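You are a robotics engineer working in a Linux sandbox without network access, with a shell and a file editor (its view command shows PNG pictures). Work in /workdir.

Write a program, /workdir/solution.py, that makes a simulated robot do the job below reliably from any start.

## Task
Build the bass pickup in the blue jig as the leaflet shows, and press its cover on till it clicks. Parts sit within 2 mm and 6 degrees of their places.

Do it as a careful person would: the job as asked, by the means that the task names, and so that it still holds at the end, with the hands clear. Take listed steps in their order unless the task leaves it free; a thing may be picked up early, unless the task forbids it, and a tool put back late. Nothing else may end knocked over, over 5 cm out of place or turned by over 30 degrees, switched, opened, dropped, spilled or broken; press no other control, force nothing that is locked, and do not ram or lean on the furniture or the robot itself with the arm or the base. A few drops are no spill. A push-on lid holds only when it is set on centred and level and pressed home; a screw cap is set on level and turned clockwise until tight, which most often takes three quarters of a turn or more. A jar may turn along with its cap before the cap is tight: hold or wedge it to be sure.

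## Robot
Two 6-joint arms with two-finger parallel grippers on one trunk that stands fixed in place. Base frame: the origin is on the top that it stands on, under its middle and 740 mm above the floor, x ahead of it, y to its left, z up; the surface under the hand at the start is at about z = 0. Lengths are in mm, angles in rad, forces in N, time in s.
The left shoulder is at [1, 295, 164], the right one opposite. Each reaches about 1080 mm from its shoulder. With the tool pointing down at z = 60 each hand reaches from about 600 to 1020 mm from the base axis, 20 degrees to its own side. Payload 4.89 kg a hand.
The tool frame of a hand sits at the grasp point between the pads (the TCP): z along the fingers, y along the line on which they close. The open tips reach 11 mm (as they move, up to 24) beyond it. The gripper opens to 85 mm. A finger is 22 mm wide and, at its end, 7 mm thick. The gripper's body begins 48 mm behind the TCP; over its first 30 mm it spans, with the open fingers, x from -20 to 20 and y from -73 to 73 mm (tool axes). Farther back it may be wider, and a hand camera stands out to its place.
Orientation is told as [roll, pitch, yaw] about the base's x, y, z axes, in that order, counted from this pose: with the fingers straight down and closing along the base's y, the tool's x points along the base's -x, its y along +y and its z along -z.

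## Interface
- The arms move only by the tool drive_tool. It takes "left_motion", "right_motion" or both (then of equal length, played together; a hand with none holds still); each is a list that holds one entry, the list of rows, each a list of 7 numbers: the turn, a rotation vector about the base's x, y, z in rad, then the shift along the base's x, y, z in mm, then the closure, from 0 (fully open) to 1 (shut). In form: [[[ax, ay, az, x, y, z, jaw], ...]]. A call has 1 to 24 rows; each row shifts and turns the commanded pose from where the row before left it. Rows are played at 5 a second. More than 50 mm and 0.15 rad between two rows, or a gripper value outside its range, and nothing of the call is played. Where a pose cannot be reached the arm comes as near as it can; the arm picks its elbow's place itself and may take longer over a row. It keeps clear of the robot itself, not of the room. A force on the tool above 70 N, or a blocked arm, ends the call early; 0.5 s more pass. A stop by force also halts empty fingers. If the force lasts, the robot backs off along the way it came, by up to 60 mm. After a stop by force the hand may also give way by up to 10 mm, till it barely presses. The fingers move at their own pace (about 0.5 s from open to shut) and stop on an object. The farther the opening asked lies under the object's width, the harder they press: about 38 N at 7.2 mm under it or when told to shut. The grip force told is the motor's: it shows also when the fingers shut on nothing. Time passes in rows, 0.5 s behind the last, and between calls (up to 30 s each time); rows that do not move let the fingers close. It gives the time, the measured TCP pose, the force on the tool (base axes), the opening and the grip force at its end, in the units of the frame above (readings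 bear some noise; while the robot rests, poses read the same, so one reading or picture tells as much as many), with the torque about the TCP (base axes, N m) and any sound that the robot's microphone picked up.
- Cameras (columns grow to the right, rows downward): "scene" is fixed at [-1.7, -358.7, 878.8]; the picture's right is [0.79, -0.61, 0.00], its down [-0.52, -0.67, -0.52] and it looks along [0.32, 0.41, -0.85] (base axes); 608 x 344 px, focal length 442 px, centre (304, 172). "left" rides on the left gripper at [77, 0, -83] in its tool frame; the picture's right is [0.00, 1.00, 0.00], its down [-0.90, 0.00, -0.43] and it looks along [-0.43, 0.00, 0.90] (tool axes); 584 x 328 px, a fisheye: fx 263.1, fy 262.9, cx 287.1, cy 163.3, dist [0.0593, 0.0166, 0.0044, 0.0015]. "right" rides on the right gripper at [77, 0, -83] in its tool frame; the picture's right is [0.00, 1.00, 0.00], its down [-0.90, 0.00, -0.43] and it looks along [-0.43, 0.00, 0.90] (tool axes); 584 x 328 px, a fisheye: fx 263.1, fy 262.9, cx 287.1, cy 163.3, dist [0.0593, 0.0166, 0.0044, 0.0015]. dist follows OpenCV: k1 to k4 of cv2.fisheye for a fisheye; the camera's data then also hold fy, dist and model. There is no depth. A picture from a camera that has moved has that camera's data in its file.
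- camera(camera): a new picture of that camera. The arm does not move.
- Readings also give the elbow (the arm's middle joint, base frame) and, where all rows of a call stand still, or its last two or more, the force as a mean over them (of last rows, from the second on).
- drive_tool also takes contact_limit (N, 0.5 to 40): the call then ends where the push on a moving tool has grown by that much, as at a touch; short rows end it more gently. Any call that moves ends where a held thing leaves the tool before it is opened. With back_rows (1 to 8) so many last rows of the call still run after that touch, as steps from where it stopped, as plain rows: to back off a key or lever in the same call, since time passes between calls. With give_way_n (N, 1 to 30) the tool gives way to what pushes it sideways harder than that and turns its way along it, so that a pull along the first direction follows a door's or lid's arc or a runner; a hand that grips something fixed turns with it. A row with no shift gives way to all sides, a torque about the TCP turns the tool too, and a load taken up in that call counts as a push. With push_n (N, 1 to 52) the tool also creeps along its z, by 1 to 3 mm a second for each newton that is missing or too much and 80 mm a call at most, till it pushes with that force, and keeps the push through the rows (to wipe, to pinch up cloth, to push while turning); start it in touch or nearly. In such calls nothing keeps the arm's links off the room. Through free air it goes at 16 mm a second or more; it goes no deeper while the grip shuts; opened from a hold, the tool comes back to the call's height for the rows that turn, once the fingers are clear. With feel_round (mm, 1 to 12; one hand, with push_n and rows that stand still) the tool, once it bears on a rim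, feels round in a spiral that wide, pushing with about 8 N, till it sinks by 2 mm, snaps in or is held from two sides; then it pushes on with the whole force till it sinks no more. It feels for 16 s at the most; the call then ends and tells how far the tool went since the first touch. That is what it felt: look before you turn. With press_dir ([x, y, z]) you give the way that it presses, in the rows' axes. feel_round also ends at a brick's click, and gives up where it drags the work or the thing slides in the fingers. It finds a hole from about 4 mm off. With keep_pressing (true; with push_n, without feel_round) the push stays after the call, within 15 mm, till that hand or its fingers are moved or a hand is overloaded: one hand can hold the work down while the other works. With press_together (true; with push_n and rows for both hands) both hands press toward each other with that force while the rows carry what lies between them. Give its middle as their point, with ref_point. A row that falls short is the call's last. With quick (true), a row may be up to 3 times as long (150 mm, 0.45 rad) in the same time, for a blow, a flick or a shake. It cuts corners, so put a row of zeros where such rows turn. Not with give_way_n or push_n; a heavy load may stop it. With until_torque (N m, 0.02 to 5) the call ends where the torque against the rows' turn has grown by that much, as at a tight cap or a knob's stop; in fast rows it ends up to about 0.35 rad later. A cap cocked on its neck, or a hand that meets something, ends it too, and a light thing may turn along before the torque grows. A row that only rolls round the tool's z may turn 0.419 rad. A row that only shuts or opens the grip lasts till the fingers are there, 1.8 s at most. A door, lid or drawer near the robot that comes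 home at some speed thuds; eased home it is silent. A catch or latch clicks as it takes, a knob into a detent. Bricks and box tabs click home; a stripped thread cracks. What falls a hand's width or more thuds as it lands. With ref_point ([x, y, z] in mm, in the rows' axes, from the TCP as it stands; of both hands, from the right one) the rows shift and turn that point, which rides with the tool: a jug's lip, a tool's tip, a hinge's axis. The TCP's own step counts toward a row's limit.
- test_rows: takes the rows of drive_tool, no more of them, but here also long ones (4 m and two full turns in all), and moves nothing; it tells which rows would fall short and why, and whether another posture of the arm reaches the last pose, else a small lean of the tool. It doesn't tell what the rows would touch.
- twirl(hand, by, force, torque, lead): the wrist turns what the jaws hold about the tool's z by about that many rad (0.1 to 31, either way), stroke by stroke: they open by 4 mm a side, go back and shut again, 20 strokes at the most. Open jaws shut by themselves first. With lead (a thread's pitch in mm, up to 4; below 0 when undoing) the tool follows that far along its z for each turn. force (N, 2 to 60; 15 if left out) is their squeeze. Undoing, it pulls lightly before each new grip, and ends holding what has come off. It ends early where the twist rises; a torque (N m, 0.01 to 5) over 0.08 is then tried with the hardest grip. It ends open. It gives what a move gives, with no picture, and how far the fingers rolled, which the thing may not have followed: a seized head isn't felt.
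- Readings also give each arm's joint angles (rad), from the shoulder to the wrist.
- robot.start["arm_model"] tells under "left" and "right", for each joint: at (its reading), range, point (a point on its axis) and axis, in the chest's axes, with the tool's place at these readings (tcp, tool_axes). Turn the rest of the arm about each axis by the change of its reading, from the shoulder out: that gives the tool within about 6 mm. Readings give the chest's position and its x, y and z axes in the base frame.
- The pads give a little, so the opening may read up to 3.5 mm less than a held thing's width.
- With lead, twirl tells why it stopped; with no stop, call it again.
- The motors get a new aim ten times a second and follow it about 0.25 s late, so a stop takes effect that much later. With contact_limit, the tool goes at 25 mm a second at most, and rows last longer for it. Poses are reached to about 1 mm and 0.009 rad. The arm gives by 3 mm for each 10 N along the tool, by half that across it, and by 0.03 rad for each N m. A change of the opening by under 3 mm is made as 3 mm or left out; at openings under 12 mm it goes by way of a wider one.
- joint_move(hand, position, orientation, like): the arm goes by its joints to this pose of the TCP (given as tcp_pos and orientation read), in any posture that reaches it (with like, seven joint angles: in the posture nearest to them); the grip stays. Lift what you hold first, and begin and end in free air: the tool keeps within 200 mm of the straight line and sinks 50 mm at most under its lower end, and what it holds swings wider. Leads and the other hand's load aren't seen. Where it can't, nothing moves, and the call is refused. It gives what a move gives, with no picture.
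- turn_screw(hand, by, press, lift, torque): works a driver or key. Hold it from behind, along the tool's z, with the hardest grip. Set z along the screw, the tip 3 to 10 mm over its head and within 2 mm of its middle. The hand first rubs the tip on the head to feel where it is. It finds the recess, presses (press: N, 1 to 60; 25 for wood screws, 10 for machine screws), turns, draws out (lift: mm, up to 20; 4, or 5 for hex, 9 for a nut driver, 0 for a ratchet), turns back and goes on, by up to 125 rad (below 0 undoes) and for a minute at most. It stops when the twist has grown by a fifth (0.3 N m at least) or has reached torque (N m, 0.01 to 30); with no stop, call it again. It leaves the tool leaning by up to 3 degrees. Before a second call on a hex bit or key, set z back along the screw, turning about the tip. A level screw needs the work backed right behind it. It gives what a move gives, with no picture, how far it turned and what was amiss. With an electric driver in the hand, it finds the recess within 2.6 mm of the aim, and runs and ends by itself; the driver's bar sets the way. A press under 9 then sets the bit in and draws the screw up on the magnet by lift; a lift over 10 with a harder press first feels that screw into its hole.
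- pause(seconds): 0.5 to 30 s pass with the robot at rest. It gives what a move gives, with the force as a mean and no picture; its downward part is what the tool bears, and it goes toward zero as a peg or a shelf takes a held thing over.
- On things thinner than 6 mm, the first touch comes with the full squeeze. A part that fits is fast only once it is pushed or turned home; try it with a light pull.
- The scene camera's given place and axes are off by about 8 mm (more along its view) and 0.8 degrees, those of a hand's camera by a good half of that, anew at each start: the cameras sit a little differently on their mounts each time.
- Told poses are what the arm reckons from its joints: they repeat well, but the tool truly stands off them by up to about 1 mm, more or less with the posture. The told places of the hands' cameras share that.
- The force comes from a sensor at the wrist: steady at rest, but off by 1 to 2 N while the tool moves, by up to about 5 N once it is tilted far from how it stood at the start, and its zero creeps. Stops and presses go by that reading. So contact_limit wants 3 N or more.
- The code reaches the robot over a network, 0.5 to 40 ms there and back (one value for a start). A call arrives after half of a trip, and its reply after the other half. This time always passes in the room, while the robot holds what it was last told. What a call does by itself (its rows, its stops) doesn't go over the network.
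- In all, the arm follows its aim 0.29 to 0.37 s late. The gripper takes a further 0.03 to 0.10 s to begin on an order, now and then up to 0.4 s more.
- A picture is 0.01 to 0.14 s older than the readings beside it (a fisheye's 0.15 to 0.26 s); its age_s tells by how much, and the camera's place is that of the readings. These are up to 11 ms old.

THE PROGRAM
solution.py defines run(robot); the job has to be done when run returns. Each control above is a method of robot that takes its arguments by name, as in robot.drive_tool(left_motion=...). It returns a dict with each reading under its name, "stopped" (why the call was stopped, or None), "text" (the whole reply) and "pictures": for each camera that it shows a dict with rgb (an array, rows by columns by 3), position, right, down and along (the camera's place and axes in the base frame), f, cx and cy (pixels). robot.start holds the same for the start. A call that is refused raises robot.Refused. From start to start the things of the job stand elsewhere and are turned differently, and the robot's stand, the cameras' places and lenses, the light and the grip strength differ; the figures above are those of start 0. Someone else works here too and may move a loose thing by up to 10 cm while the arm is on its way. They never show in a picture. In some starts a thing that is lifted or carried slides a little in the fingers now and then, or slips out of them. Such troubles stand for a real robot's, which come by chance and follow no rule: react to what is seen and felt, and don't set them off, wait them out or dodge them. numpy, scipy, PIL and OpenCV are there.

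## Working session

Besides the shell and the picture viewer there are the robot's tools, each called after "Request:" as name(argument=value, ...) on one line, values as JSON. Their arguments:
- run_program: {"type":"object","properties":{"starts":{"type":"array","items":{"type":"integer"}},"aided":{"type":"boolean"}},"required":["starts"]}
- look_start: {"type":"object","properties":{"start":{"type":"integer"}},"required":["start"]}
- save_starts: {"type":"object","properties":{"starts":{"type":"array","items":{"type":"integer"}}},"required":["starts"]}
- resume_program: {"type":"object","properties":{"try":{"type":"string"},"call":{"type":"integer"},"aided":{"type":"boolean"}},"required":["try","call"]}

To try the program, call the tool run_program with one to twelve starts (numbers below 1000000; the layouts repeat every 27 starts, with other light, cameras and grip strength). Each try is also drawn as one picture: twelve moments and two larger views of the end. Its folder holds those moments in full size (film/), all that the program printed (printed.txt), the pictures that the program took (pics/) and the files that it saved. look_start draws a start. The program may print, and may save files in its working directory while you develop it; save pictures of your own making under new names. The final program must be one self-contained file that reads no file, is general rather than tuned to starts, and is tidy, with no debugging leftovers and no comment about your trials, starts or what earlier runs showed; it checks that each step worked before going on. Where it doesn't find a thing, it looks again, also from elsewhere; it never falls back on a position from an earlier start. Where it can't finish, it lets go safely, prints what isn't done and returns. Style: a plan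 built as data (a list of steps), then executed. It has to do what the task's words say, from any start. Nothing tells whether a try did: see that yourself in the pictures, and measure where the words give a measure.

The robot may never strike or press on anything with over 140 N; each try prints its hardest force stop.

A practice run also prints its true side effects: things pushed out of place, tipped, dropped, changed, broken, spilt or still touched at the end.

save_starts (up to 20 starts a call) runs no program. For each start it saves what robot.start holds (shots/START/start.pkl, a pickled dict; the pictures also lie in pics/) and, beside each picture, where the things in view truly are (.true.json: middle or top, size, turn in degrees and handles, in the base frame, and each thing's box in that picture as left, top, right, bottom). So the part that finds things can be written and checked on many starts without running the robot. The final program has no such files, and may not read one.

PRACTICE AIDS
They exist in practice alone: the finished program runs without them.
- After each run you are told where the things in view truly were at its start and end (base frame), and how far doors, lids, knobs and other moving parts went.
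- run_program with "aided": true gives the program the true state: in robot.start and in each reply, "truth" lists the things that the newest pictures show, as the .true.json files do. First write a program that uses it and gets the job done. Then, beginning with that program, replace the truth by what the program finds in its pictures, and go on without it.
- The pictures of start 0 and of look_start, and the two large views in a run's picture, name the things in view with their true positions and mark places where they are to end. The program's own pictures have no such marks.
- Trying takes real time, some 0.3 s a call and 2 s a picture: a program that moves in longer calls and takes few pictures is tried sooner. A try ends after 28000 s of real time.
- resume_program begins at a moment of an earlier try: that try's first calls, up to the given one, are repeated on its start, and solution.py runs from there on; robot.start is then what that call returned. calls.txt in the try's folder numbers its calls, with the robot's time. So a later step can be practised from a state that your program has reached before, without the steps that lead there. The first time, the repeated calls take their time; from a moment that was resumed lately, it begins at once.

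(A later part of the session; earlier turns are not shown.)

View /workdir/v/a.png

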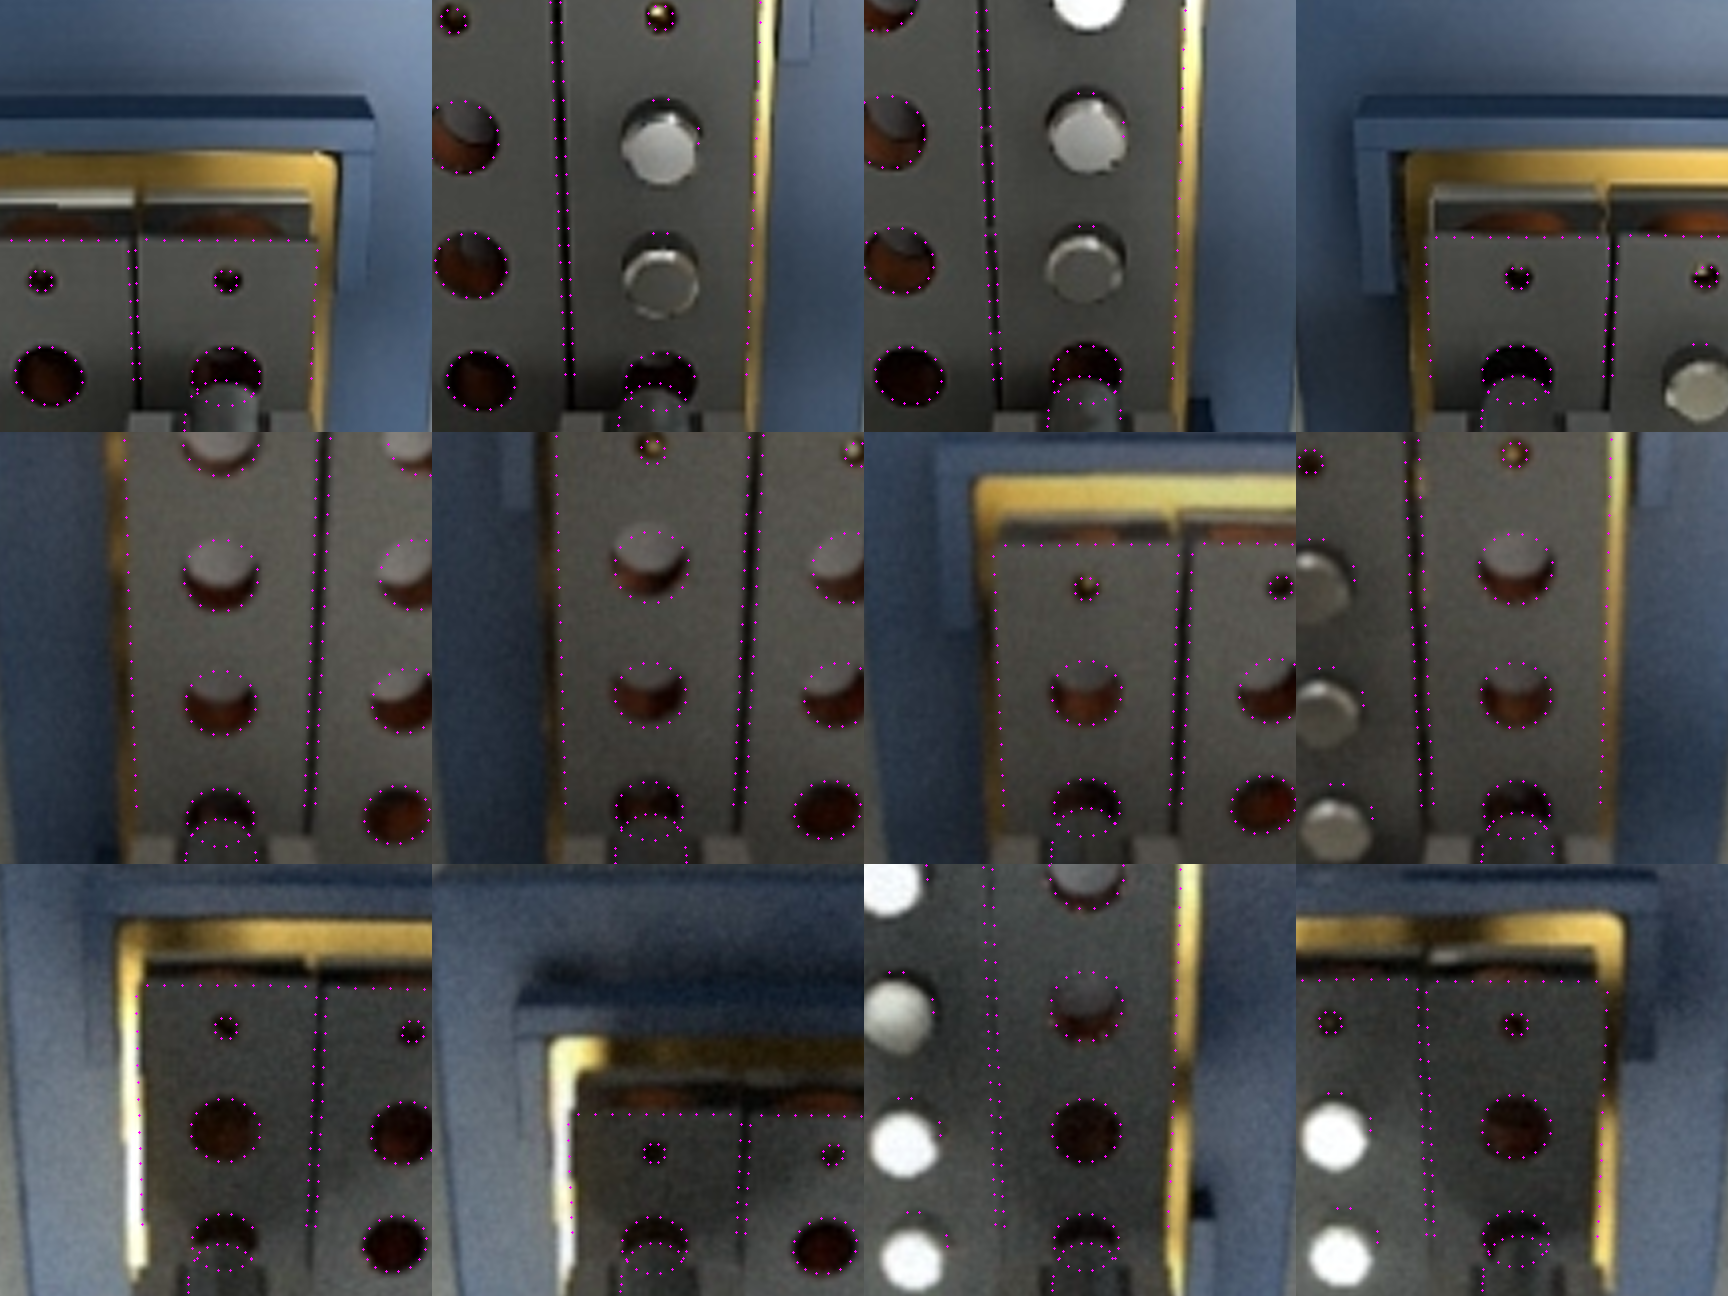

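```bash
cd /workdir && ls && wc -l src/* && cat build.py cfg.py dev.py ed.py rep.py
```

```text
base.py
build.py
cal.pkl
cam0.py
cfg.py
dev.py
dev_collect.py
dump.py
e1.py
e2.py
e3.py
ed.py
exp1.py
jigfit.pkl
jigfit2.pkl
jigfit3.pkl
m1.py
m2.py
m3.py
meas.py
mont.py
off.py
offrun.py
parts.pkl
pics
poles.pkl
poles_keep.pkl
rep.py
runs
shots
sol_dev_keep.py
solution.py
src
src_old1
src_old2
src_old3
start0
summ.py
t1.py
t10.py
t11.py
t12.py
t13.py
t14.py
t15.py
t16.py
t17.py
t18.py
t19.py
t2.py
t20.py
t21.py
t22.py
t23.py
t24.py
t25.py
t26.py
t27.py
t28.py
t29.py
t3.py
t30.py
t31.py
t32.py
t33.py
t34.py
t4.py
t5.py
t6.py
t7.py
t8.py
t9.py
t_trays.py
v
  325 src/1_shapes.py
  354 src/2_vision.py
  260 src/3_motion.py
  218 src/4_finding.py
   81 src/5_grips.py
  199 src/6_scout.py
  368 src/7_job.py
   30 src/8_plan.py
 1835 total
"""python build.py [devfile.py ...] : concatenates src into solution.py (with dev files appended)."""
import sys,glob
def source(): return '\n\n'.join(open(f).read().strip('\n')+'\n' for f in sorted(glob.glob('/workdir/src/[0-9]_*.py')))
if __name__=='__main__':
    s=source()+''.join('\n\n'+open(f).read() for f in sys.argv[1:])
    compile(s,'solution.py','exec'); open('/workdir/solution.py','w').write(s); print(len(s.splitlines()),'lines')
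STOP_AT=99
ASIDE={8:(2.0,0.0),13:(-1.5,1.8)}
# ---- development hooks
import pickle, time, io, os, glob, traceback, base64, zlib
np.set_printoptions(suppress=True,precision=2,linewidth=200)
LOGF=open('log.txt','w'); NCALL=[0]; VLOG=[]; TRUTH=[None]; LASTPIC=[None]
def say(*a): print(*a,file=LOGF,flush=True)
SHAPES={s.name:s for s in (JIG,PLATE,SPACER,MAGNET,COIL,COVER,POLE,TRAYS,FURNITURE,LEAFLET,BENCH_TOP,TRUNK,ARM_FOOT)}
class Spy:
    def __init__(s,r): s.r=r; s.start=r.start; s.Refused=r.Refused
    def __getattr__(s,n):
        def f(**k):
            NCALL[0]+=1; rep=getattr(s.r,n)(**k)
            if n=='camera': LASTPIC[0]=rep['pictures'][k['camera']]
            if rep.get('truth'): TRUTH[0]=rep['truth']
            if n=='drive_tool':
                h='left' if 'left_motion' in k else 'right'; rows=np.array(k[h+'_motion'][0]); o=' '.join(f'{a[:2]}={b}' for a,b in k.items() if 'motion' not in a)
                extra=[l for l in rep['text'].splitlines() if not l.startswith(('time','left_','right_','chest','stopped in','right joints','left joints'))]
                say(f'   #{NCALL[0]} {h[0]} n{len(rows)} d',rows[:,3:6].sum(0),o or '','->',np.array(rep[h+'_tcp_pos']),(np.array(rep[h+'_orientation'])*1000).round().astype(int),'F',np.array(rep[h+'_contact_force']),'w',rep[h+'_width'],('STOP' if "row's line" in rep['stopped'] else rep['stopped']) if rep['stopped'] else '',extra or '')
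            if n=='test_rows' and 'short' in rep['text']: say('   test:',rep['text'][:200])
            return rep
        return f
class Pk(pickle.Pickler):
    def persistent_id(s,o):
        if isinstance(o,Shape) and SHAPES.get(o.name) is o: return 'S'+o.name
        if isinstance(o,Spy): return 'robot'
        if isinstance(o,type) and o.__name__ in('Job','Scout','Rig','Arm','Thing','Shape','View'): return 'C'+o.__name__
def save_state(job,name):
    views=job.views; rd=job.rig.reading; job.rig.reading={k:v for k,v in rd.items() if k!='pictures'}
    job.views=[]
    for v in views:
        w=copy.copy(v); w.rgb=cv2.imencode('.jpg',v.rgb.astype(np.uint8),[1,97])[1]; w.edge_maps={}; job.views.append(w)
    try:
        def flat(o): return o
        with open(name,'wb') as f: DevPk(f).dump(job)
    finally: job.views=views; job.rig.reading=rd
def _make(name,d):
    o=object.__new__(globals()[name]); return o
class DevPk(Pk):
    def reducer_override(s,o):
        if type(o).__name__ in('Job','Scout','Rig','Arm','Thing','Shape','View') and not isinstance(o,type):
            return (object.__new__,(type(o),),o.__dict__)
        return NotImplemented
def load_state(data,robot):
    class U(pickle.Unpickler):
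        def persistent_load(s,p): return robot if p=='robot' else SHAPES[p[1:]] if p[0]=='S' else globals()[p[1:]]
    job=U(io.BytesIO(data)).load()
    for v in job.views: v.rgb=cv2.imdecode(v.rgb,1).astype(np.float32)
    return job
def draw(view,things,name,scale=2):
    im=cv2.resize(view.rgb.clip(0,255).astype(np.uint8),None,fx=scale,fy=scale,interpolation=cv2.INTER_CUBIC)
    for t in things:
        if len(t.shape.edges):
            e,pl=visible_edges(t,view,things)
            if len(e):
                for p in view.project(apply(pl,e[:,:3])): cv2.circle(im,tuple(int(x) for x in np.round((p+.5)*scale-.5)),0,(255,0,255) if t.shape is not POLE else (0,255,0),-1)
    cv2.imwrite(name,im[...,::-1],[1,90])
def wrap_method(cls,name,after):
    old=getattr(cls,name)
    def f(self,*a,**k):
        r=old(self,*a,**k); after(self,r,*a); return r
    setattr(cls,name,f)
def P(f): 
    p=np.r_[f[:3,3],np.degrees(Rotation.from_matrix(f[:3,:3]).as_euler('xyz'))] if abs(f[2,0])<.99 else np.r_[f[:3,3],np.degrees(attitude_of(f))]
    return p
def snap(job,tag):
    v=job.views[-1]; draw(v,job.screens(),f'o{NCALL[0]:03d}_{tag}.jpg')
    VLOG.append(dict(pic={**LASTPIC[0],'rgb':cv2.imencode('.jpg',np.asarray(LASTPIC[0]['rgb'],np.uint8),[1,97])[1]},call=NCALL[0],tag=tag,opening=job.rig.width(job.arm),arm=job.arm.name,mount=job.arm.mount,grip=job.arm.grip,things=[(t.shape.name,t.frame,t is job.arm.held,t in job.built.values()) for t in job.rig.loose if t.shape.name!='cloth']))
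def a_sight(job,r,step,*a):
    v=job.views[-1]; o=job.screens(); snap(job,'sight')
    say(f' sight #{NCALL[0]} grip',P(job.arm.grip),'ag',round(agreement([job.arm.held],[v],o),2),'jig',P(job.built['jig'].frame),round(agreement(list(job.built.values()),[v],o),2),'off seat',P(inv(job.seat_of(step))@job.arm.held.frame))
wrap_method(Job,'sight',a_sight)
def a_confirm(job,r,thing):
    snap(job,'confirm'); say(f' confirm #{NCALL[0]}',thing.shape.name,r,P(thing.frame),round(agreement([thing],job.views[-1:],job.screens(thing)),2))
wrap_method(Job,'confirm',a_confirm)
def a_check(job,r,step,thing):
    snap(job,'seat'); say(f' seat #{NCALL[0]}',r,P(inv(job.seat_of(step))@thing.frame),np.round(job.note,2))
wrap_method(Job,'looks_seated',a_check)
wrap_method(Job,'tamp',lambda job,r,step: say(' tamp',r,np.array(job.felt)))
def a_watch(job,r):
    if getattr(job,'slide',None): say(' slide?',np.round(job.slide[:2],2),P(job.slide[2]),'taken',P(job.arm.taken)); job.slide=None
wrap_method(Job,'watch_grip',a_watch)
def a_insert(job,r,step,aside):
    s=job.seat_poses(step)[0]; e=job.rig.pose(job.arm)-s
    say(' insert',r,aside,'err',job.seat_of(step)[:3,:3].T@e[:3],np.degrees(e[3:]),'lowest',job.lowest(s))
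wrap_method(Job,'insert',a_insert)
wrap_method(Job,'go_to_grasp',lambda job,r,thing,*a: say(' grasp',job.arm.name,'at',P(thing.frame),*(('cost',round(r.cost,1),P(r.hand),r.width,r.opening,r.direct) if r else ('NONE',))))
wrap_method(Job,'inspect',lambda job,r,pole,*a: say(' inspect',r,P(pole.frame)))
wrap_method(Job,'search',lambda job,r,shape,point: say(' search',shape.name,point,'missing',job.missing(shape),[P(t.frame) for t in job.stock(shape)][-1:]))
wrap_method(Job,'set_down',lambda job,r: say(' set_down',P(frame(*job.arm.aim))))
def a_survey(job,r):
    say('mount',P(job.arm.mount))
    for t in job.rig.loose: say('  ',t.shape.name,P(t.frame))
wrap_method(Job,'survey',a_survey)
_print=print
def print(*a,**k):
    if 'file' not in k: _print('!!',*a,file=LOGF,flush=True)
    _print(*a,**k)
_build=Job.build
def build(job,step):
    k=PLAN.index(step)
    if k>=STOP_AT: raise SystemExit
    if SAVE: save_state(job,f'state{k:02d}.pkl')
    say(f'== {k} {step.name} after call {NCALL[0]} t={job.rig.reading["time"]} cpu={time.process_time():.0f}')
    return _build(job,step)
Job.build=build
STOP_AT=99; SAVE=True; RESUME=None; ASIDE={}; DROP={}
wrap_method(Job,'gauge_pole',lambda job,r: say(' gauge shift',P(job.arm.grip)-P(job.arm.taken)))
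_insert=Job.insert
def insert(job,step,aside):
    k=PLAN.index(step)
    if k in ASIDE: aside=ASIDE.pop(k); say(' INJECT aside',aside)
    return _insert(job,step,aside)
Job.insert=insert
_run=run
def run(robot):
    spy=Spy(robot)
    try:
        if RESUME:
            path,k,NCALL[0]=RESUME; job=load_state(open(path,'rb').read(),spy)
            job.rig.reading={**job.rig.reading,**{a:b for a,b in robot.start.items() if a!='pictures'}}
            job.__dict__.setdefault('failed',[]); job.__dict__.setdefault('mishaps',[]); job.part=None; job.rig.clicked=False
            for step in PLAN[k:]: job.build(step)
            job.withdraw()
        else: _run(spy)
    except SystemExit: pass
    except Exception: say(traceback.format_exc()); _print(traceback.format_exc()[-150:])
    say('END calls',NCALL[0],'cpu',round(time.process_time()))
    pickle.dump(VLOG,open('vlog.pkl','wb'))
def sub(f,a,b):
    s=open('/workdir/src/'+f).read(); assert s.count(a)==1,(f,s.count(a),a); open('/workdir/src/'+f,'w').write(s.replace(a,b))
def swap(f,start,end,b):
    """replace from start (incl.) to end (excl.)"""
    s=open('/workdir/src/'+f).read(); assert s.count(start)==1,(f,start,s.count(start)); i=s.index(start); j=s.index(end,i+1) if end else len(s); open('/workdir/src/'+f,'w').write(s[:i]+b+s[j:])
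"""replay helpers"""
from offrun import *
import os,warnings
warnings.filterwarnings('ignore')
SHAPES={s.name:s for s in (JIG,PLATE,SPACER,MAGNET,COIL,COVER,POLE,TRAYS,FURNITURE,LEAFLET,BENCH_TOP,TRUNK,ARM_FOOT)}
class Run:
    def __init__(s,d):
        s.d=d if '/' in d else 'runs/'+d
        s.cams=[int(l.split()[0]) for l in open(s.d+'/calls.txt') if 'camera' in l]
        s.fs=[x for x in sorted(glob.glob(s.d+'/pics/*.png'),key=lambda f:int(f.split('/')[-1].split('_')[0])) if '/000_' not in x]
        s.rig=Rig(Fake(pickle.load(open('shots/0/start.pkl','rb'))))
        s.L=pickle.load(open(s.d+'/vlog.pkl','rb')) if os.path.exists(s.d+'/vlog.pkl') else []
        for e in s.L: s.rig.arms[e['arm']].mount=e['mount']
    def state(s,k):
        class U(pickle.Unpickler):
            def persistent_load(u,p): return None if p=='robot' else SHAPES[p[1:]] if p[0]=='S' else globals()[p[1:]]
        job=U(open(f'{s.d}/state{k:02d}.pkl','rb')).load()
        for v in job.views: v.rgb=cv2.imdecode(v.rgb,1).astype(np.float32)
        for n,a in job.rig.arms.items():
            if a.calibrated: s.rig.arms[n].mount=a.mount
        return job
    def V(s,c,opening=85):
        f=s.fs[s.cams.index(c)]; return View(load_pic(f),s.rig.arms[f[:-4].split('_')[-1]],opening)
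    def E(s,c):
        e=[e for e in s.L if e['call']==c][-1]; v,T=view_of(s.d,e,s.rig); return e,v,T
```

```bash
cd /workdir && cat src/1_shapes.py src/2_vision.py
```

```text
"""Build the bass pickup in its blue jig, in the order of the leaflet, and click its cover on.

Parts are found by fitting their drawings to the edges in the hand cameras' pictures. PLAN, at the
end of this file, lists the steps; each is carried out and checked before the next one begins.

Lengths are in mm and angles in rad. A frame is a 4 x 4 matrix; a pose is the six numbers x, y, z,
roll, pitch, yaw. A part's frame lies in the middle of its underside, x along it and z up. A hand's
frame lies at the TCP with z up the fingers, y along their closing line and the camera toward -x.
"""
import contextlib
import copy
import functools
import itertools
import re
from collections import namedtuple
from dataclasses import dataclass

import cv2
import numpy as np
from numpy.linalg import inv, norm
from scipy import ndimage
from scipy.spatial.transform import Rotation


class Trouble(Exception):
    """Something did not work out; the step that met it may look again and retry."""


class Stuck(Exception):
    """The job cannot go on."""


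# ---------------------------------------------------------------- frames

def frame(x=0.0, y=0.0, z=0.0, roll=0.0, pitch=0.0, yaw=0.0):
    result = np.eye(4)
    result[:3, :3] = Rotation.from_euler("xyz", [roll, pitch, yaw]).as_matrix()
    result[:3, 3] = x, y, z
    return result


def wrap(angle, period=2 * np.pi):
    return (angle + period / 2) % period - period / 2


def pose_of(matrix, near_yaw=0.0):
    roll, pitch, yaw = Rotation.from_matrix(matrix[:3, :3]).as_euler("xyz")
    return np.r_[matrix[:3, 3], roll, pitch, near_yaw + wrap(yaw - near_yaw)]


def yaw_of(matrix):
    return np.arctan2(matrix[1, 0], matrix[0, 0])


def tilt_of(matrix):
    return np.arccos(np.clip(matrix[2, 2], -1, 1))


def levelled(matrix, z=0.0):
    return frame(*matrix[:2, 3], z, yaw=yaw_of(matrix))


def apply(matrix, points):
    """Points (n, 3) carried by one frame or by a stack of frames."""
    return np.asarray(points, float) @ np.swapaxes(matrix[..., :3, :3], -1, -2) + matrix[..., None, :3, 3]


def spot(matrix, point):
    return apply(matrix, [point])[0]


def nudge(step):
    """The frame (or stack of frames) of a shift and a rotation vector."""
    step = np.asarray(step, float)
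    result = np.zeros(step.shape[:-1] + (4, 4))
    result[..., :3, :3] = Rotation.from_rotvec(step[..., 3:]).as_matrix()
    result[..., :3, 3] = step[..., :3]
    result[..., 3, 3] = 1
    return result


def step_between(first, second):
    """The shift and rotation vector that lead from one frame to another, in the first one's axes."""
    change = inv(first) @ second
    return np.r_[change[:3, 3], Rotation.from_matrix(change[:3, :3]).as_rotvec()]


def unit(vectors):
    return vectors / (norm(vectors, axis=-1, keepdims=True) + 1e-12)


def raised(pose, by):
    return pose + [0, 0, by, 0, 0, 0]


# ---------------------------------------------------------------- drawings of the things

TRAY_TOP, RACK_TOP, BLOCK_TOP = 8.0, 12.5, 15.0
PLATE_SEAT, PLATE_THICK, SPACER_THICK, COIL_THICK, COVER_HIGH = 28.4, 2.0, 6.0, 12.4, 22.0
PIN_X, PIN_TOP, ROW_Y, POLE_PITCH = 51.0, 20.5, 12.5, 18.0
POLE_RADIUS, POLE_LONG, POLE_BEVEL = 4.75, 19.0, 0.7
POLE_XS = POLE_PITCH * np.arange(-2, 3)
SIDES = (-1, 1)
RACK_HOLES = np.array([(x, -205 + 32 * k) for x in (-105, -65) for k in range(-2, 3)], float)


def box(x, y, z):
    """A box from its three spans, each a pair of ends or half a width."""
    return np.array([(-span, span) if np.isscalar(span) else sorted(span) for span in (x, y, z)], float).T


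def samples(points, directions):
    """Rows of a point, the edge's direction there and a weight: the samples of one edge err alike,
    so that many count for little more than a few."""
    return np.c_[points, directions, np.full(len(points), 1 / (0.25 + 0.12 * len(points)))]


def line(start, end, spacing=2.5, trim=1.5):
    start, end = np.array(start, float), np.array(end, float)
    length = norm(end - start)
    along = (end - start) / length
    steps = np.linspace(trim, length - trim, max(2, round(length / spacing)))
    return samples(start + steps[:, None] * along, np.tile(along, (len(steps), 1)))


def rim(solid, z, spacing=2.5, trim=1.5):
    (x0, y0, _), (x1, y1, _) = solid
    corners = [(x0, y0, z), (x1, y0, z), (x1, y1, z), (x0, y1, z)]
    return np.vstack([line(corners[k - 1], corners[k], spacing, trim) for k in range(4)])


def ring(x, y, z, radius, count, arc=(0, 2 * np.pi)):
    turn = arc[0] + (np.arange(count) + 0.5) * (arc[1] - arc[0]) / count
    outward = np.c_[np.cos(turn), np.sin(turn), np.zeros(count)]
    return samples((x, y, z) + radius * outward, np.cross((0, 0, 1), outward))


@dataclass(eq=False)
class Shape:
    name: str
    boxes: list             # what it fills, to tell what it hides and what would touch it
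    edges: list = ()        # samples of the edges that show in a picture
    face: list = ()         # lines on its top that show its own colour
    holes: list = ()        # the mouths of its holes for pole pieces
    round: bool = False     # a cylinder about z, whose edges are drawn as seen from +x and above

    def __post_init__(self):
        self.boxes = np.array(self.boxes)
        self.edges = np.vstack(self.edges) if len(self.edges) else np.zeros((0, 7))
        self.face = np.vstack(self.face)[:, :3] if len(self.face) else np.zeros((0, 3))
        self.low, self.high = self.boxes[:, 0].min(0), self.boxes[:, 1].max(0)


def draw_jig():
    base, pad, top = box(85.1, 50.1, (0, 20)), box(49.9, 18.7, (20, 26.7)), 32.5
    boxes, edges = [base, pad], [rim(base, 20, 3.5, 3), rim(base, 0, 5, 3), rim(pad, pad[1, 2], 4)]
    for end in SIDES:
        boxes.append(box((63.3 * end, 67.7 * end), 34.6, (20, top)))
        edges += [line((63.3 * end, -30.1, z), (63.3 * end, 30.1, z)) for z in (20.5, top)]
        edges.append(line((67.7 * end, -34.6, top), (67.7 * end, 34.6, top), 4))
        for side in SIDES:
            boxes.append(box((40.6 * end, 63.3 * end), (30.1 * side, 34.6 * side), (20, top)))
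            edges += [line((40.6 * end, y * side, z), (63.3 * end, y * side, z), 3)
                      for y in (30.1, 34.6) for z in (20.2, top)]
    return Shape("jig", boxes, edges, [rim(box(77, 43, 0), 20, 12)])


def draw_plate():
    sheet = box(62, 29, (0, PLATE_THICK))
    pins = [box(PIN_X * end + np.array([-1.3, 1.3]), ROW_Y * side + np.array([-1.3, 1.3]), (0, PIN_TOP))
            for end in SIDES for side in SIDES]
    return Shape("baseplate", [sheet] + pins, [rim(sheet, PLATE_THICK, 2, 3)],
                 [rim(box(42, y, 0), PLATE_THICK, 8) for y in (8, 22)])


def draw_spacer():
    top = SPACER_THICK
    whole, slot = box(57, 12, (0, top)), box(44.6, 6.5, (0, top))
    boxes = [box(57, (6.5 * side, 12 * side), (0, top)) for side in SIDES]
    boxes += [box((44.6 * end, 57 * end), 12, (0, top)) for end in SIDES]
    edges = [rim(whole, top), rim(whole, 0, 4), rim(slot, top), rim(slot, 0, 4)]
    edges += [ring(PIN_X * end, 0, top, 1.7, 10) for end in SIDES]
    return Shape("spacer", boxes, edges, [rim(box(47, 9.2, 0), top, 5)])


def draw_magnet():
    bar = box(44, 6, (0, SPACER_THICK))
    return Shape("magnet", [bar], [rim(box(44, 5.8, 0), SPACER_THICK, 1.7)], [rim(box(40, 2, 0), SPACER_THICK, 5)])


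def draw_coil():
    top = COIL_THICK
    whole = box(57, 12, (0, top))
    edges = [rim(whole, top)] + [ring(x, 0, top, 4.8, 16) for x in POLE_XS]
    edges += [ring(PIN_X * end, 0, top, 1.55, 8) for end in SIDES]
    return Shape("coil", [whole], edges, [rim(box(46, 8.5, 0), top, 5)], [(x, 0, top) for x in POLE_XS])


def draw_cover():
    whole = box(61.2, 28.3, (0, COVER_HIGH))
    edges = [rim(whole, COVER_HIGH), rim(whole, 0, 4)]
    edges += [ring(x, ROW_Y * side, COVER_HIGH, 5.45, 12) for x in POLE_XS for side in SIDES]
    return Shape("cover", [whole], edges, [rim(box(50, y, 0), COVER_HIGH, 8) for y in (2, 23)])


def draw_pole(outline_only=False):
    """Unlike the other parts, a pole piece has its frame in its very middle."""
    half, radius, bevel = POLE_LONG / 2, POLE_RADIUS, POLE_BEVEL
    top = (8, (np.pi - 1.1, np.pi + 1.1)) if outline_only else (20,)
    edges = [ring(0, 0, half - bevel / 2, radius - bevel / 2, *top),
             ring(0, 0, bevel / 2 - half, radius - bevel / 2, 8, (-1.3, 1.3))]
    edges += [line((0, radius * side, -half), (0, radius * side, half), 2.2, 2) for side in SIDES]
    return Shape("pole piece", [box(radius, radius, half)], edges, [ring(0, 0, half, 2, 6)], round=True)


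def draw_trays():
    """Both trays, in the bench's frame: midway between them, x away from the robot."""
    trays = [box(135, (120 * side, 290 * side), (-1, TRAY_TOP)) for side in SIDES]
    rack = box((-122, -48), (-284, -126), (0, RACK_TOP))
    edges = [rim(tray, z, 6, 4) for tray in trays for z in (0, TRAY_TOP)]
    edges += [rim(rack, z, 6, 4) for z in (TRAY_TOP, RACK_TOP)]
    edges += [ring(x, y, RACK_TOP, 5.0, 12) for x, y in RACK_HOLES]
    return Shape("trays", trays + [rack], edges, holes=[(x, y, RACK_TOP) for x, y in RACK_HOLES])


JIG, PLATE, SPACER, MAGNET = draw_jig(), draw_plate(), draw_spacer(), draw_magnet()
COIL, COVER, POLE, TRAYS = draw_coil(), draw_cover(), draw_pole(), draw_trays()
POLE_OUTLINE = draw_pole(outline_only=True)

# What stands round the trays, in the bench's frame: the wall, its shelf, the cabinet, the leaflet.
FURNITURE = Shape("furniture", [box((385, 500), 1200, (0, 1200)), box((140, 500), 1200, (545, 640)),
                                box((-600, 115), (-1200, -690), (0, 290))])
LEAFLET = Shape("leaflet", [box((0, 200), 214, (0, 320))])
LEAFLET_FRAME = frame(x=132, pitch=0.5)
BENCH_TOP = Shape("bench", [box(2000, 2000, (-50, 0))])
TRUNK = Shape("trunk", [box((-100, 70), 50, (0, 135))])
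ARM_FOOT = Shape("arm's foot", [box(x, y, (0, 90)) for x, y in ((76, 30), (58, 58), (30, 76))])


@dataclass(eq=False)
class Thing:
    shape: Shape
    frame: np.ndarray
    views: list = ()        # close pictures of it where it is now

    @property
    def position(self):
        return self.frame[:3, 3]


def width_of(shape):
    return shape.high[1] - shape.low[1]


def tip_reach(opening):
    """How far the finger tips stand beyond the TCP."""
    return np.interp(opening, [17, 25, 34, 51, 68, 85], [24.4, 24.2, 23.4, 20.9, 16.8, 11.0])


def finger_boxes(opening):
    half, tip = opening / 2, -tip_reach(opening)
    sections = [(11, (half, half + 7.2), (tip, tip + 38)),
                (8, (half + 7, half + 11), (tip + 10, tip + 38)),
                (8, (half + 7, half + 16), (tip + 24, tip + 38)),
                (20, (max(half - 10, 6), half + 24), (tip + 38, tip + 52)),
                (20, (6, half + 36), (tip + 52, 48)),
                (20, (0, half + 36), (48, 60))]
    return [box(x, np.array(y) * side, z) for x, y, z in sections for side in SIDES]


@functools.cache
def swept_tips(width, opening):
    """Points on the finger tips, both at an opening and shut to a width."""
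    points = skin(finger_boxes(width)[:2] + finger_boxes(opening)[:2], 4)
    return points[points[:, 2] < 0]


@functools.cache
def hand_skin(opening):
    """Points on a hand, its camera and its wrist."""
    fingers = finger_boxes(opening)
    body = [box(20, 64 + opening / 9, (48, 90)), box(40, 42, (78, 150)), box((-104, -40), 24, (70, 120))]
    return np.vstack([skin(fingers[:2], 4), skin(fingers[2:6], 7), skin(fingers[6:] + body, 14),
                      skin([box(42, 42, (150, 280))], 30)])


def skin(boxes, spacing):
    """Points spread over the faces of boxes."""
    points = []
    for low, high in boxes:
        ticks = [np.linspace(a, b, int(np.ceil((b - a) / spacing)) + 1) for a, b in zip(low, high)]
        grid = np.stack(np.meshgrid(*ticks), -1).reshape(-1, 3)
        points.append(grid[((grid == low) | (grid == high)).any(1)])
    return np.vstack(points)


def gaps(points, things, limit=30.0):
    """For each point the distance to the nearest thing, below zero inside one, `limit` at most."""
    result = np.full(len(points), limit)
    for thing in things:
        local = apply(inv(thing.frame), points)
        near = np.flatnonzero(((local > thing.shape.low - limit) & (local < thing.shape.high + limit)).all(1))
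        if len(near):
            low, high = thing.shape.boxes[:, 0], thing.shape.boxes[:, 1]
            out = np.maximum(low - local[near, None], local[near, None] - high)
            distance = norm(np.maximum(out, 0), axis=2) + np.minimum(out.max(2), 0)
            result[near] = np.minimum(result[near], distance.min(1))
    return result


def hidden(points, eye, things):
    """Which points lie behind one of the things, seen from the eye."""
    result = np.zeros(len(points), bool)
    for thing in things:
        back = inv(thing.frame)
        start = apply(back, points)[:, None]
        way = spot(back, eye) - start
        way[abs(way) < 1e-9] = 1e-9
        first = (thing.shape.boxes[:, 0] + 0.2 - start) / way
        second = (thing.shape.boxes[:, 1] - 0.2 - start) / way
        enter, leave = np.minimum(first, second).max(2), np.maximum(first, second).min(2)
        result |= ((enter < leave) & (leave > 0) & (enter < 1)).any(1)
    return result


# ---------------------------------------------------------------- pictures

def camera_frame(picture):
    result = np.eye(4)
    axes = np.array([picture["right"], picture["down"], picture["along"]], float).T
    result[:3, :3] = Rotation.from_matrix(axes).as_matrix()
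    result[:3, 3] = picture["position"]
    return result


class View:
    """A picture with its lens, its place and the hand that shows in it."""

    def __init__(self, picture, arm=None, opening=85.0):
        self.rgb = np.asarray(picture["rgb"], np.float32)
        self.focal = np.array([picture["f"], picture.get("fy", picture["f"])])
        self.centre = np.array([picture["cx"], picture["cy"]])
        self.bend = np.array(picture["dist"]) if picture.get("model") == "fisheye" else None
        self.told, self.arm, self.fingers = camera_frame(picture), arm, []
        self.slack = np.eye(4)
        self.edge_maps = {}
        if arm is not None:
            self.hand = self.told @ inv(arm.camera)
            grown = np.array(finger_boxes(opening)) + np.array([-1.0, 1.0])[:, None] * [1.2, 0.3, 1.2]
            self.fingers = [Thing(Shape("fingers", grown), self.hand)]

    @property
    def frame(self):
        return self.told if self.arm is None else self.told @ self.arm.mount @ self.slack

    @property
    def eye(self):
        return self.frame[:3, 3]

    def middle(self):
        """The point of the bench in the middle of the part of the picture that no finger hides."""
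        way = self.frame[:3, :3] @ [0, -0.15, 1]
        return self.eye - way * self.eye[2] / min(way[2], -0.5)

    def project(self, points):
        place = self.frame
        local = (points - place[:3, 3]) @ place[:3, :3]
        aside = np.hypot(local[..., 0], local[..., 1]) + 1e-9
        angle = np.arctan2(aside, local[..., 2])
< truncated lines 370-396 >
...en > 0.45) & (green - blue < 0.4 * (red - green))

    def without(self, grounds, things):
        """The same picture, blind to the cloth, to things and to the known edges and empty holes of
        what they lie on."""
        blind = cv2.morphologyEx(self.redness().astype(np.uint8), cv2.MORPH_OPEN, np.ones((5, 5)))
        for thing in [*things, *self.fingers]:
            for solid in thing.shape.boxes if thing not in grounds else ():
                pixels = self.project(apply(thing.frame, skin([solid], 15)))
                cv2.fillConvexPoly(blind, cv2.convexHull(pixels.round().astype(np.int32)), 1)
        known = np.zeros(blind.shape + (2,), np.float32)
        for ground in grounds:
            for hole in ground.shape.holes:
                _, pixels, normals = trace(self, ground.frame, ring(*hole, POLE_RADIUS + 0.15, 16))
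                clear = edge_support(self, pixels + np.array([-1, 0, 1])[:, None, None] * normals, normals, 0).max(0)
                if ndimage.uniform_filter1d(clear, 4, mode="wrap").min() > 0.5:
                    cv2.fillConvexPoly(blind, cv2.convexHull(pixels.round().astype(np.int32)), 1)
            _, pixels, normals = trace(self, ground.frame, visible_edges(ground, self, grounds[1:])[0])
            for pixel, normal in zip(pixels, normals):
                ends = [tuple(int(16 * v) for v in pixel + 4 * side * normal[::-1] * [-1, 1]) for side in SIDES]
                cv2.line(known, *ends, (normal[0] ** 2 - normal[1] ** 2, 2 * normal[0] * normal[1]), 3, shift=4)
        edges = self.edge_map(0) * (1 - cv2.dilate(blind, np.ones((5, 5))))[..., None]
        result = copy.copy(self)
        result.edge_maps = {0: edges * ((unit(edges) * known).sum(2, keepdims=True) < 0.7)}
        return result


def edge_map(rgb):
    """For each pixel an edge's doubled direction, of length 1 for a clear edge and 0 for none."""
    image = cv2.GaussianBlur(np.log(rgb + 25), (0, 0), 0.8)
    across, down = (cv2.Sobel(image, -1, dx, 1 - dx, scale=1 / 8) for dx in (1, 0))
    doubled = np.dstack([(across ** 2 - down ** 2).sum(2), 2 * (across * down).sum(2)])
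    return doubled / (norm(doubled, axis=2, keepdims=True) + 0.035 ** 2)


def facing(shape, frames, eye):
    """The frames of a round shape turned about its axis, and end for end, to face the eye."""
    if not shape.round:
        return frames
    toward = eye - frames[..., :3, 3]
    axis = frames[..., :3, 2] * np.sign((frames[..., :3, 2] * toward).sum(-1, keepdims=True))
    side = unit(np.cross(axis, toward))
    result = frames.copy()
    result[..., :3, :3] = np.stack([np.cross(side, axis), side, axis], -1)
    return result


def trace(view, frames, edges):
    """Edge samples as points in space, as pixels and as unit normals in the picture."""
    points = apply(frames, edges[:, :3])
    pixels = view.project(points)
    along = unit(view.project(apply(frames, edges[:, :3] + 0.1 * edges[:, 3:6])) - pixels)
    return points, pixels, along[..., ::-1] * [-1, 1]


def visible_edges(thing, view, others):
    place = facing(thing.shape, thing.frame, view.eye)
    screens = [other for other in others if other is not thing] + ([] if thing.shape.round else [thing])
    return thing.shape.edges[view.shows(apply(place, thing.shape.edges[:, :3]), screens)], place


def find_edges(view, pixels, normals, reach):
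    """How far along each normal the picture's edge lies, and how clear it is (0 to 1)."""
    offsets = np.arange(-reach - 1, reach + 1.01, 0.25)
    along = normals[:, ::-1] * [-1, 1]
    profile = np.mean([view.sample((pixels + side * along)[:, None] + normals[:, None] * offsets[:, None],
                                   how=cv2.INTER_CUBIC) for side in (-1.2, 0, 1.2)], 0)
    slope, offsets = norm(profile[:, 6:] - profile[:, :-6], axis=2) / 1.5, offsets[3:-3]
    peaks = (slope[:, 1:-1] >= slope[:, :-2]) & (slope[:, 1:-1] > slope[:, 2:])
    merit = peaks * slope[:, 1:-1] * np.exp(-0.5 * (offsets[1:-1] / reach) ** 2)
    best, rows = merit.argmax(1) + 1, np.arange(len(pixels))
    before, top, after = (slope[rows, best + k] for k in (-1, 0, 1))
    fine = np.clip(0.5 * (before - after) / np.minimum(before - 2 * top + after, -1e-6), -1, 1)
    level = top / (norm(profile[rows, best + 3], axis=1) + 60)
    return offsets[best] + 0.25 * fine, np.clip((level - 0.015) / 0.035, 0, 1) * (merit.max(1) > 0)


def crowded(pixels, normals, all_pixels, all_normals):
    """Which samples have a parallel edge so near that the two blur into one."""
    apart = all_pixels[None] - pixels[:, None]
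    across = abs((apart * normals[:, None]).sum(2))
    parallel = abs(normals @ all_normals.T) > 0.96
    return (parallel & (across > 0.5) & (across < 2.4) & (norm(apart, axis=2) < 7)).any(1)


def measure(group, view, others, reach):
    """Compare the drawings of things with a picture: points, their misses in pixels, weights and
    the change of each miss with a shift of its point."""
    traced = []
    for thing in group:
        edges, place = visible_edges(thing, view, [*group, *others])
        traced.append((*trace(view, place, edges), edges[:, 6]))
    points, pixels, normals, shares = (np.concatenate(column) for column in zip(*traced))
    if not len(points):
        return points, np.zeros(0), np.zeros(0), points
    miss, weight = find_edges(view, pixels, normals, reach)
    weight = weight * shares * np.where(crowded(pixels, normals, pixels, normals), 0.3, 1)
    slopes = np.stack([((view.project(points + 0.01 * axis) - pixels) * normals).sum(1) / 0.01
                       for axis in np.eye(3)], 1)
    return points, miss, weight, slopes


def levers(place, points, slopes):
    """How the misses change as the points are nudged in the axes of a frame."""
    return np.hstack([slopes @ place[:3, :3], np.cross(points - place[:3, 3], slopes) @ place[:3, :3]])


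def trust(miss, weight, reach):
    return weight / (1 + (miss / max(0.4, reach / 4)) ** 2)


def fit(group, views, spread, others=(), reaches=(2.5, 2, 1.5, 1.25, 1.25), expected=None):
    """Move things, as one piece, onto the edges in the pictures. `spread` tells how far the first
    may lie from where it is expected, along and about its own axes."""
    lead = group[0]
    expected = lead.frame if expected is None else expected
    stiffness = 1 / np.array(spread, float) ** 2
    for reach in reaches:
        matrix, vector = np.diag(stiffness), stiffness * step_between(lead.frame, expected)
        for view in views:
            points, miss, weight, slopes = measure(group, view, others, reach)
            rows = levers(lead.frame, points, slopes)
            weighted = rows.T * trust(miss, weight, reach)
            matrix, vector = matrix + weighted @ rows, vector + weighted @ miss
        shift(group, lead.frame @ nudge(np.linalg.solve(matrix, vector)))


def shift(group, new_frame):
    """Put the first thing of a group at a new frame and take the others along."""
    change = new_frame @ inv(group[0].frame)
    for thing in group:
        thing.frame = change @ thing.frame


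def agreement(group, views, others=(), within=1.0):
    """The share of the visible edges of things that the pictures bear out to within some pixels, on
    their poorer way: lengthwise or crosswise."""
    found, count = np.zeros(2), np.zeros(2)
    for thing, view in itertools.product(group, views):
        edges, place = visible_edges(thing, view, others)
        if len(edges):
            _, pixels, normals = trace(view, place, edges)
            miss, weight = find_edges(view, pixels, normals, within + 0.5)
            parallel = edge_support(view, pixels[None], normals[None], 0)[0] > 0.1
            found += ((abs(miss) < within) * np.minimum(2 * weight, 1) * parallel) @ edges[:, 3:5] ** 2
            count += (edges[:, 3:5] ** 2).sum(0)
    return (found / np.maximum(count, 0.25 * (group[0].shape.edges[:, 3:5] ** 2).sum(0))).min()


def edge_support(view, pixels, normals, blur):
    doubled = view.sample(pixels, view.edge_map(blur))
    return (doubled[..., 0] * (normals[..., 0] ** 2 - normals[..., 1] ** 2)
            + doubled[..., 1] * 2 * normals[..., 0] * normals[..., 1])


def support(thing, frames, views, others, blur, most=120):
    """For each of many frames near a thing's own, how well its edges would lie on the pictures'."""
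    total = np.zeros(len(frames))
    for view in views:
        edges, _ = visible_edges(thing, view, others)
        if len(edges):
            picked = edges[np.linspace(0, len(edges) - 1, min(most, len(edges))).astype(int)]
            _, pixels, normals = trace(view, facing(thing.shape, frames, view.eye), picked)
            total += edge_support(view, pixels, normals, blur) @ picked[:, 6] * len(edges) / len(picked)
    return total


def home_in(thing, views, spread, others=(), rounds=4, tries=700):
    """Search round a thing's frame, ever more narrowly, for the one that the pictures support best."""
    random = np.random.default_rng(0)
    spread = np.array(spread, float)
    middle, scatter = np.zeros(6), np.diag(spread ** 2)
    for blur in np.geomspace(2.0, 0.7, rounds).round(1):
        steps = random.multivariate_normal(middle, scatter, tries)
        steps[0] = middle
        merit = support(thing, thing.frame @ nudge(steps), views, others, blur)
        best = steps[np.argsort(-merit)[:tries // 35]]
        middle = best[0]
        scatter = (best - middle).T @ (best - middle) / len(best) + np.diag((0.04 * spread) ** 2)
    thing.frame = thing.frame @ nudge(middle)


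def calibrate(arm, views, targets, others, reaches):
    """Find how the camera truly sits on its mount, from views of things that stand on the bench."""
    stiffness = 1 / np.r_[[8, 8, 8, 0.02, 0.02, 0.02], np.tile([20, 20, 0.01, 1e-5, 1e-5, 0.1], len(targets)),
                          np.tile([0.3, 0.3, 0.3, 0.0012, 0.0012, 0.0012], len(views))] ** 2
    for reach in reaches:
        state = np.concatenate([step_between(np.eye(4), arm.mount), np.zeros(6 * len(targets))]
                               + [step_between(np.eye(4), view.slack) for view in views])
        matrix, vector = np.diag(stiffness), -stiffness * state
        for (k, view), (j, target) in itertools.product(enumerate(views), enumerate(targets)):
            points, miss, weight, slopes = measure([target], view, [*targets, *others], reach)
            rows = np.zeros((len(points), len(state) // 6, 6))
            rows[:, 0] = -levers(view.frame, points, slopes)
            rows[:, 1 + j] = levers(target.frame, points, slopes)
            rows[:, 1 + len(targets) + k] = rows[:, 0] * (reach <= 4)
            rows = rows.reshape(len(points), len(state))
            weighted = rows.T * trust(miss, weight, reach)
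            matrix, vector = matrix + weighted @ rows, vector + weighted @ miss
        steps = iter(nudge(np.linalg.solve(matrix, vector).reshape(-1, 6)))
        arm.mount = arm.mount @ next(steps)
        for target in targets:
            target.frame = target.frame @ next(steps)
        for view in views:
            view.slack = view.slack @ next(steps)


class Chart:
    """A level grid, onto which pictures are laid to search them at a true scale."""

    def __init__(self, middle, half, cell):
        self.xs, self.ys = (np.arange(-h, h + cell / 2, cell) + m for m, h in zip(middle, half))
        self.cell = cell

    def points(self, z):
        x, y = np.meshgrid(self.xs, self.ys, indexing="ij")
        return np.dstack([x, y, np.full(x.shape, float(z))])

    def lay(self, view, z, things=()):
        """The picture as it would look from straight above, and where it tells anything."""
        points = self.points(z)
        coarse = points[::4, ::4]
        clear = view.shows(coarse.reshape(-1, 3), things).reshape(coarse.shape[:2])
        clear = np.kron(ndimage.binary_erosion(clear, border_value=1), np.ones((4, 4), bool))
        return view.sample(view.project(points), how=cv2.INTER_CUBIC).clip(0, 255), clear[:len(self.xs), :len(self.ys)]

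    def stamp(self, points, values, size):
        """A square kernel with values put at level offsets from its middle."""
        half = int(size / self.cell) + 2
        kernel = np.zeros((2 * half + 1, 2 * half + 1), np.float32)
        cells = np.round(points[:, :2] / self.cell).astype(int) + half
        np.add.at(kernel, tuple(cells.T), values)
        return kernel

    def peaks(self, merit, least, apart, most):
        """The cells of the highest separate peaks."""
        tops = (merit == ndimage.maximum_filter(merit, 2 * int(apart / self.cell) + 1)) & (merit > least)
        return sorted(zip(*np.nonzero(tops)), key=lambda cell: -merit[cell])[:most]


def slide(image, kernel):
    return cv2.filter2D(image, -1, kernel, borderType=cv2.BORDER_CONSTANT)


def match_outline(shape, view, chart, foot):
    """The likeliest level frames of a shape in one picture, by its top edges. Those that run
    crosswise count as much as those that run lengthwise, however few they are."""
    top = np.bincount(np.round(shape.edges[:, 2]).astype(int)).argmax()
    edges = shape.edges[abs(shape.edges[:, 2] - top) < 1]
    weights = (edges[:, 3:5] ** 2 / (edges[:, 3:5] ** 2).sum(0)).mean(1)
    image, clear = chart.lay(view, foot + top)
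    doubled = cv2.GaussianBlur(edge_map(image), (0, 0), 1.0) * clear[..., None]
    size, yaws, merits = norm(edges[:, :2], axis=1).max(), np.arange(0, np.pi, 0.06), []
    for yaw in yaws:
        points = apply(frame(yaw=yaw), edges[:, :3])
        turn = 2 * (np.arctan2(edges[:, 4], edges[:, 3]) + yaw)
        merits.append(slide(doubled[..., 0], chart.stamp(points, np.cos(turn) * weights, size))
                      - slide(doubled[..., 1], chart.stamp(points, np.sin(turn) * weights, size)))
    merit, best = np.max(merits, 0), np.argmax(merits, 0)
    return [(merit[i, j], frame(chart.xs[i], chart.ys[j], foot, yaw=yaws[best[i, j]]))
            for i, j in chart.peaks(merit, 0.2, 10, 8)]


def find_trays(views):
    """The bench's frame, roughly, from where the pictures show two wooden trays; else None."""
    chart = Chart((380, 0), (330, 750), 5)
    wood, seen = 0, 0
    for view in views:
        image, clear = chart.lay(view, TRAY_TOP)
        red, green, blue = np.moveaxis(np.log(image + 5), 2, 0)
        warm = red - blue - np.percentile((red - blue)[clear], 35) if clear.any() else red * 0
        wood = wood + clear * ((warm > 0.35) & (green - blue > 0.45 * (red - blue)))
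        seen = seen + clear
    vote = (np.minimum(1.5 * wood / np.maximum(seen, 1), 1) - 0.3 * (seen > 0)).astype(np.float32)
    grid = Chart((0, 0), (160, 315), 5).points(TRAY_TOP - 1).reshape(-1, 3)
    gap = gaps(grid, [Thing(TRAYS, np.eye(4))])
    values = np.where(gap < 0, 1.0, np.where(gap < 25, -1.0, 0.0)) / (gap < 0).sum()
    merit = slide(vote, chart.stamp(grid, values, 320))
    merit[chart.xs < 220] = 0
    for i, j in chart.peaks(merit, 0.25, 100, 1):
        return frame(chart.xs[i], chart.ys[j])
    return None
```

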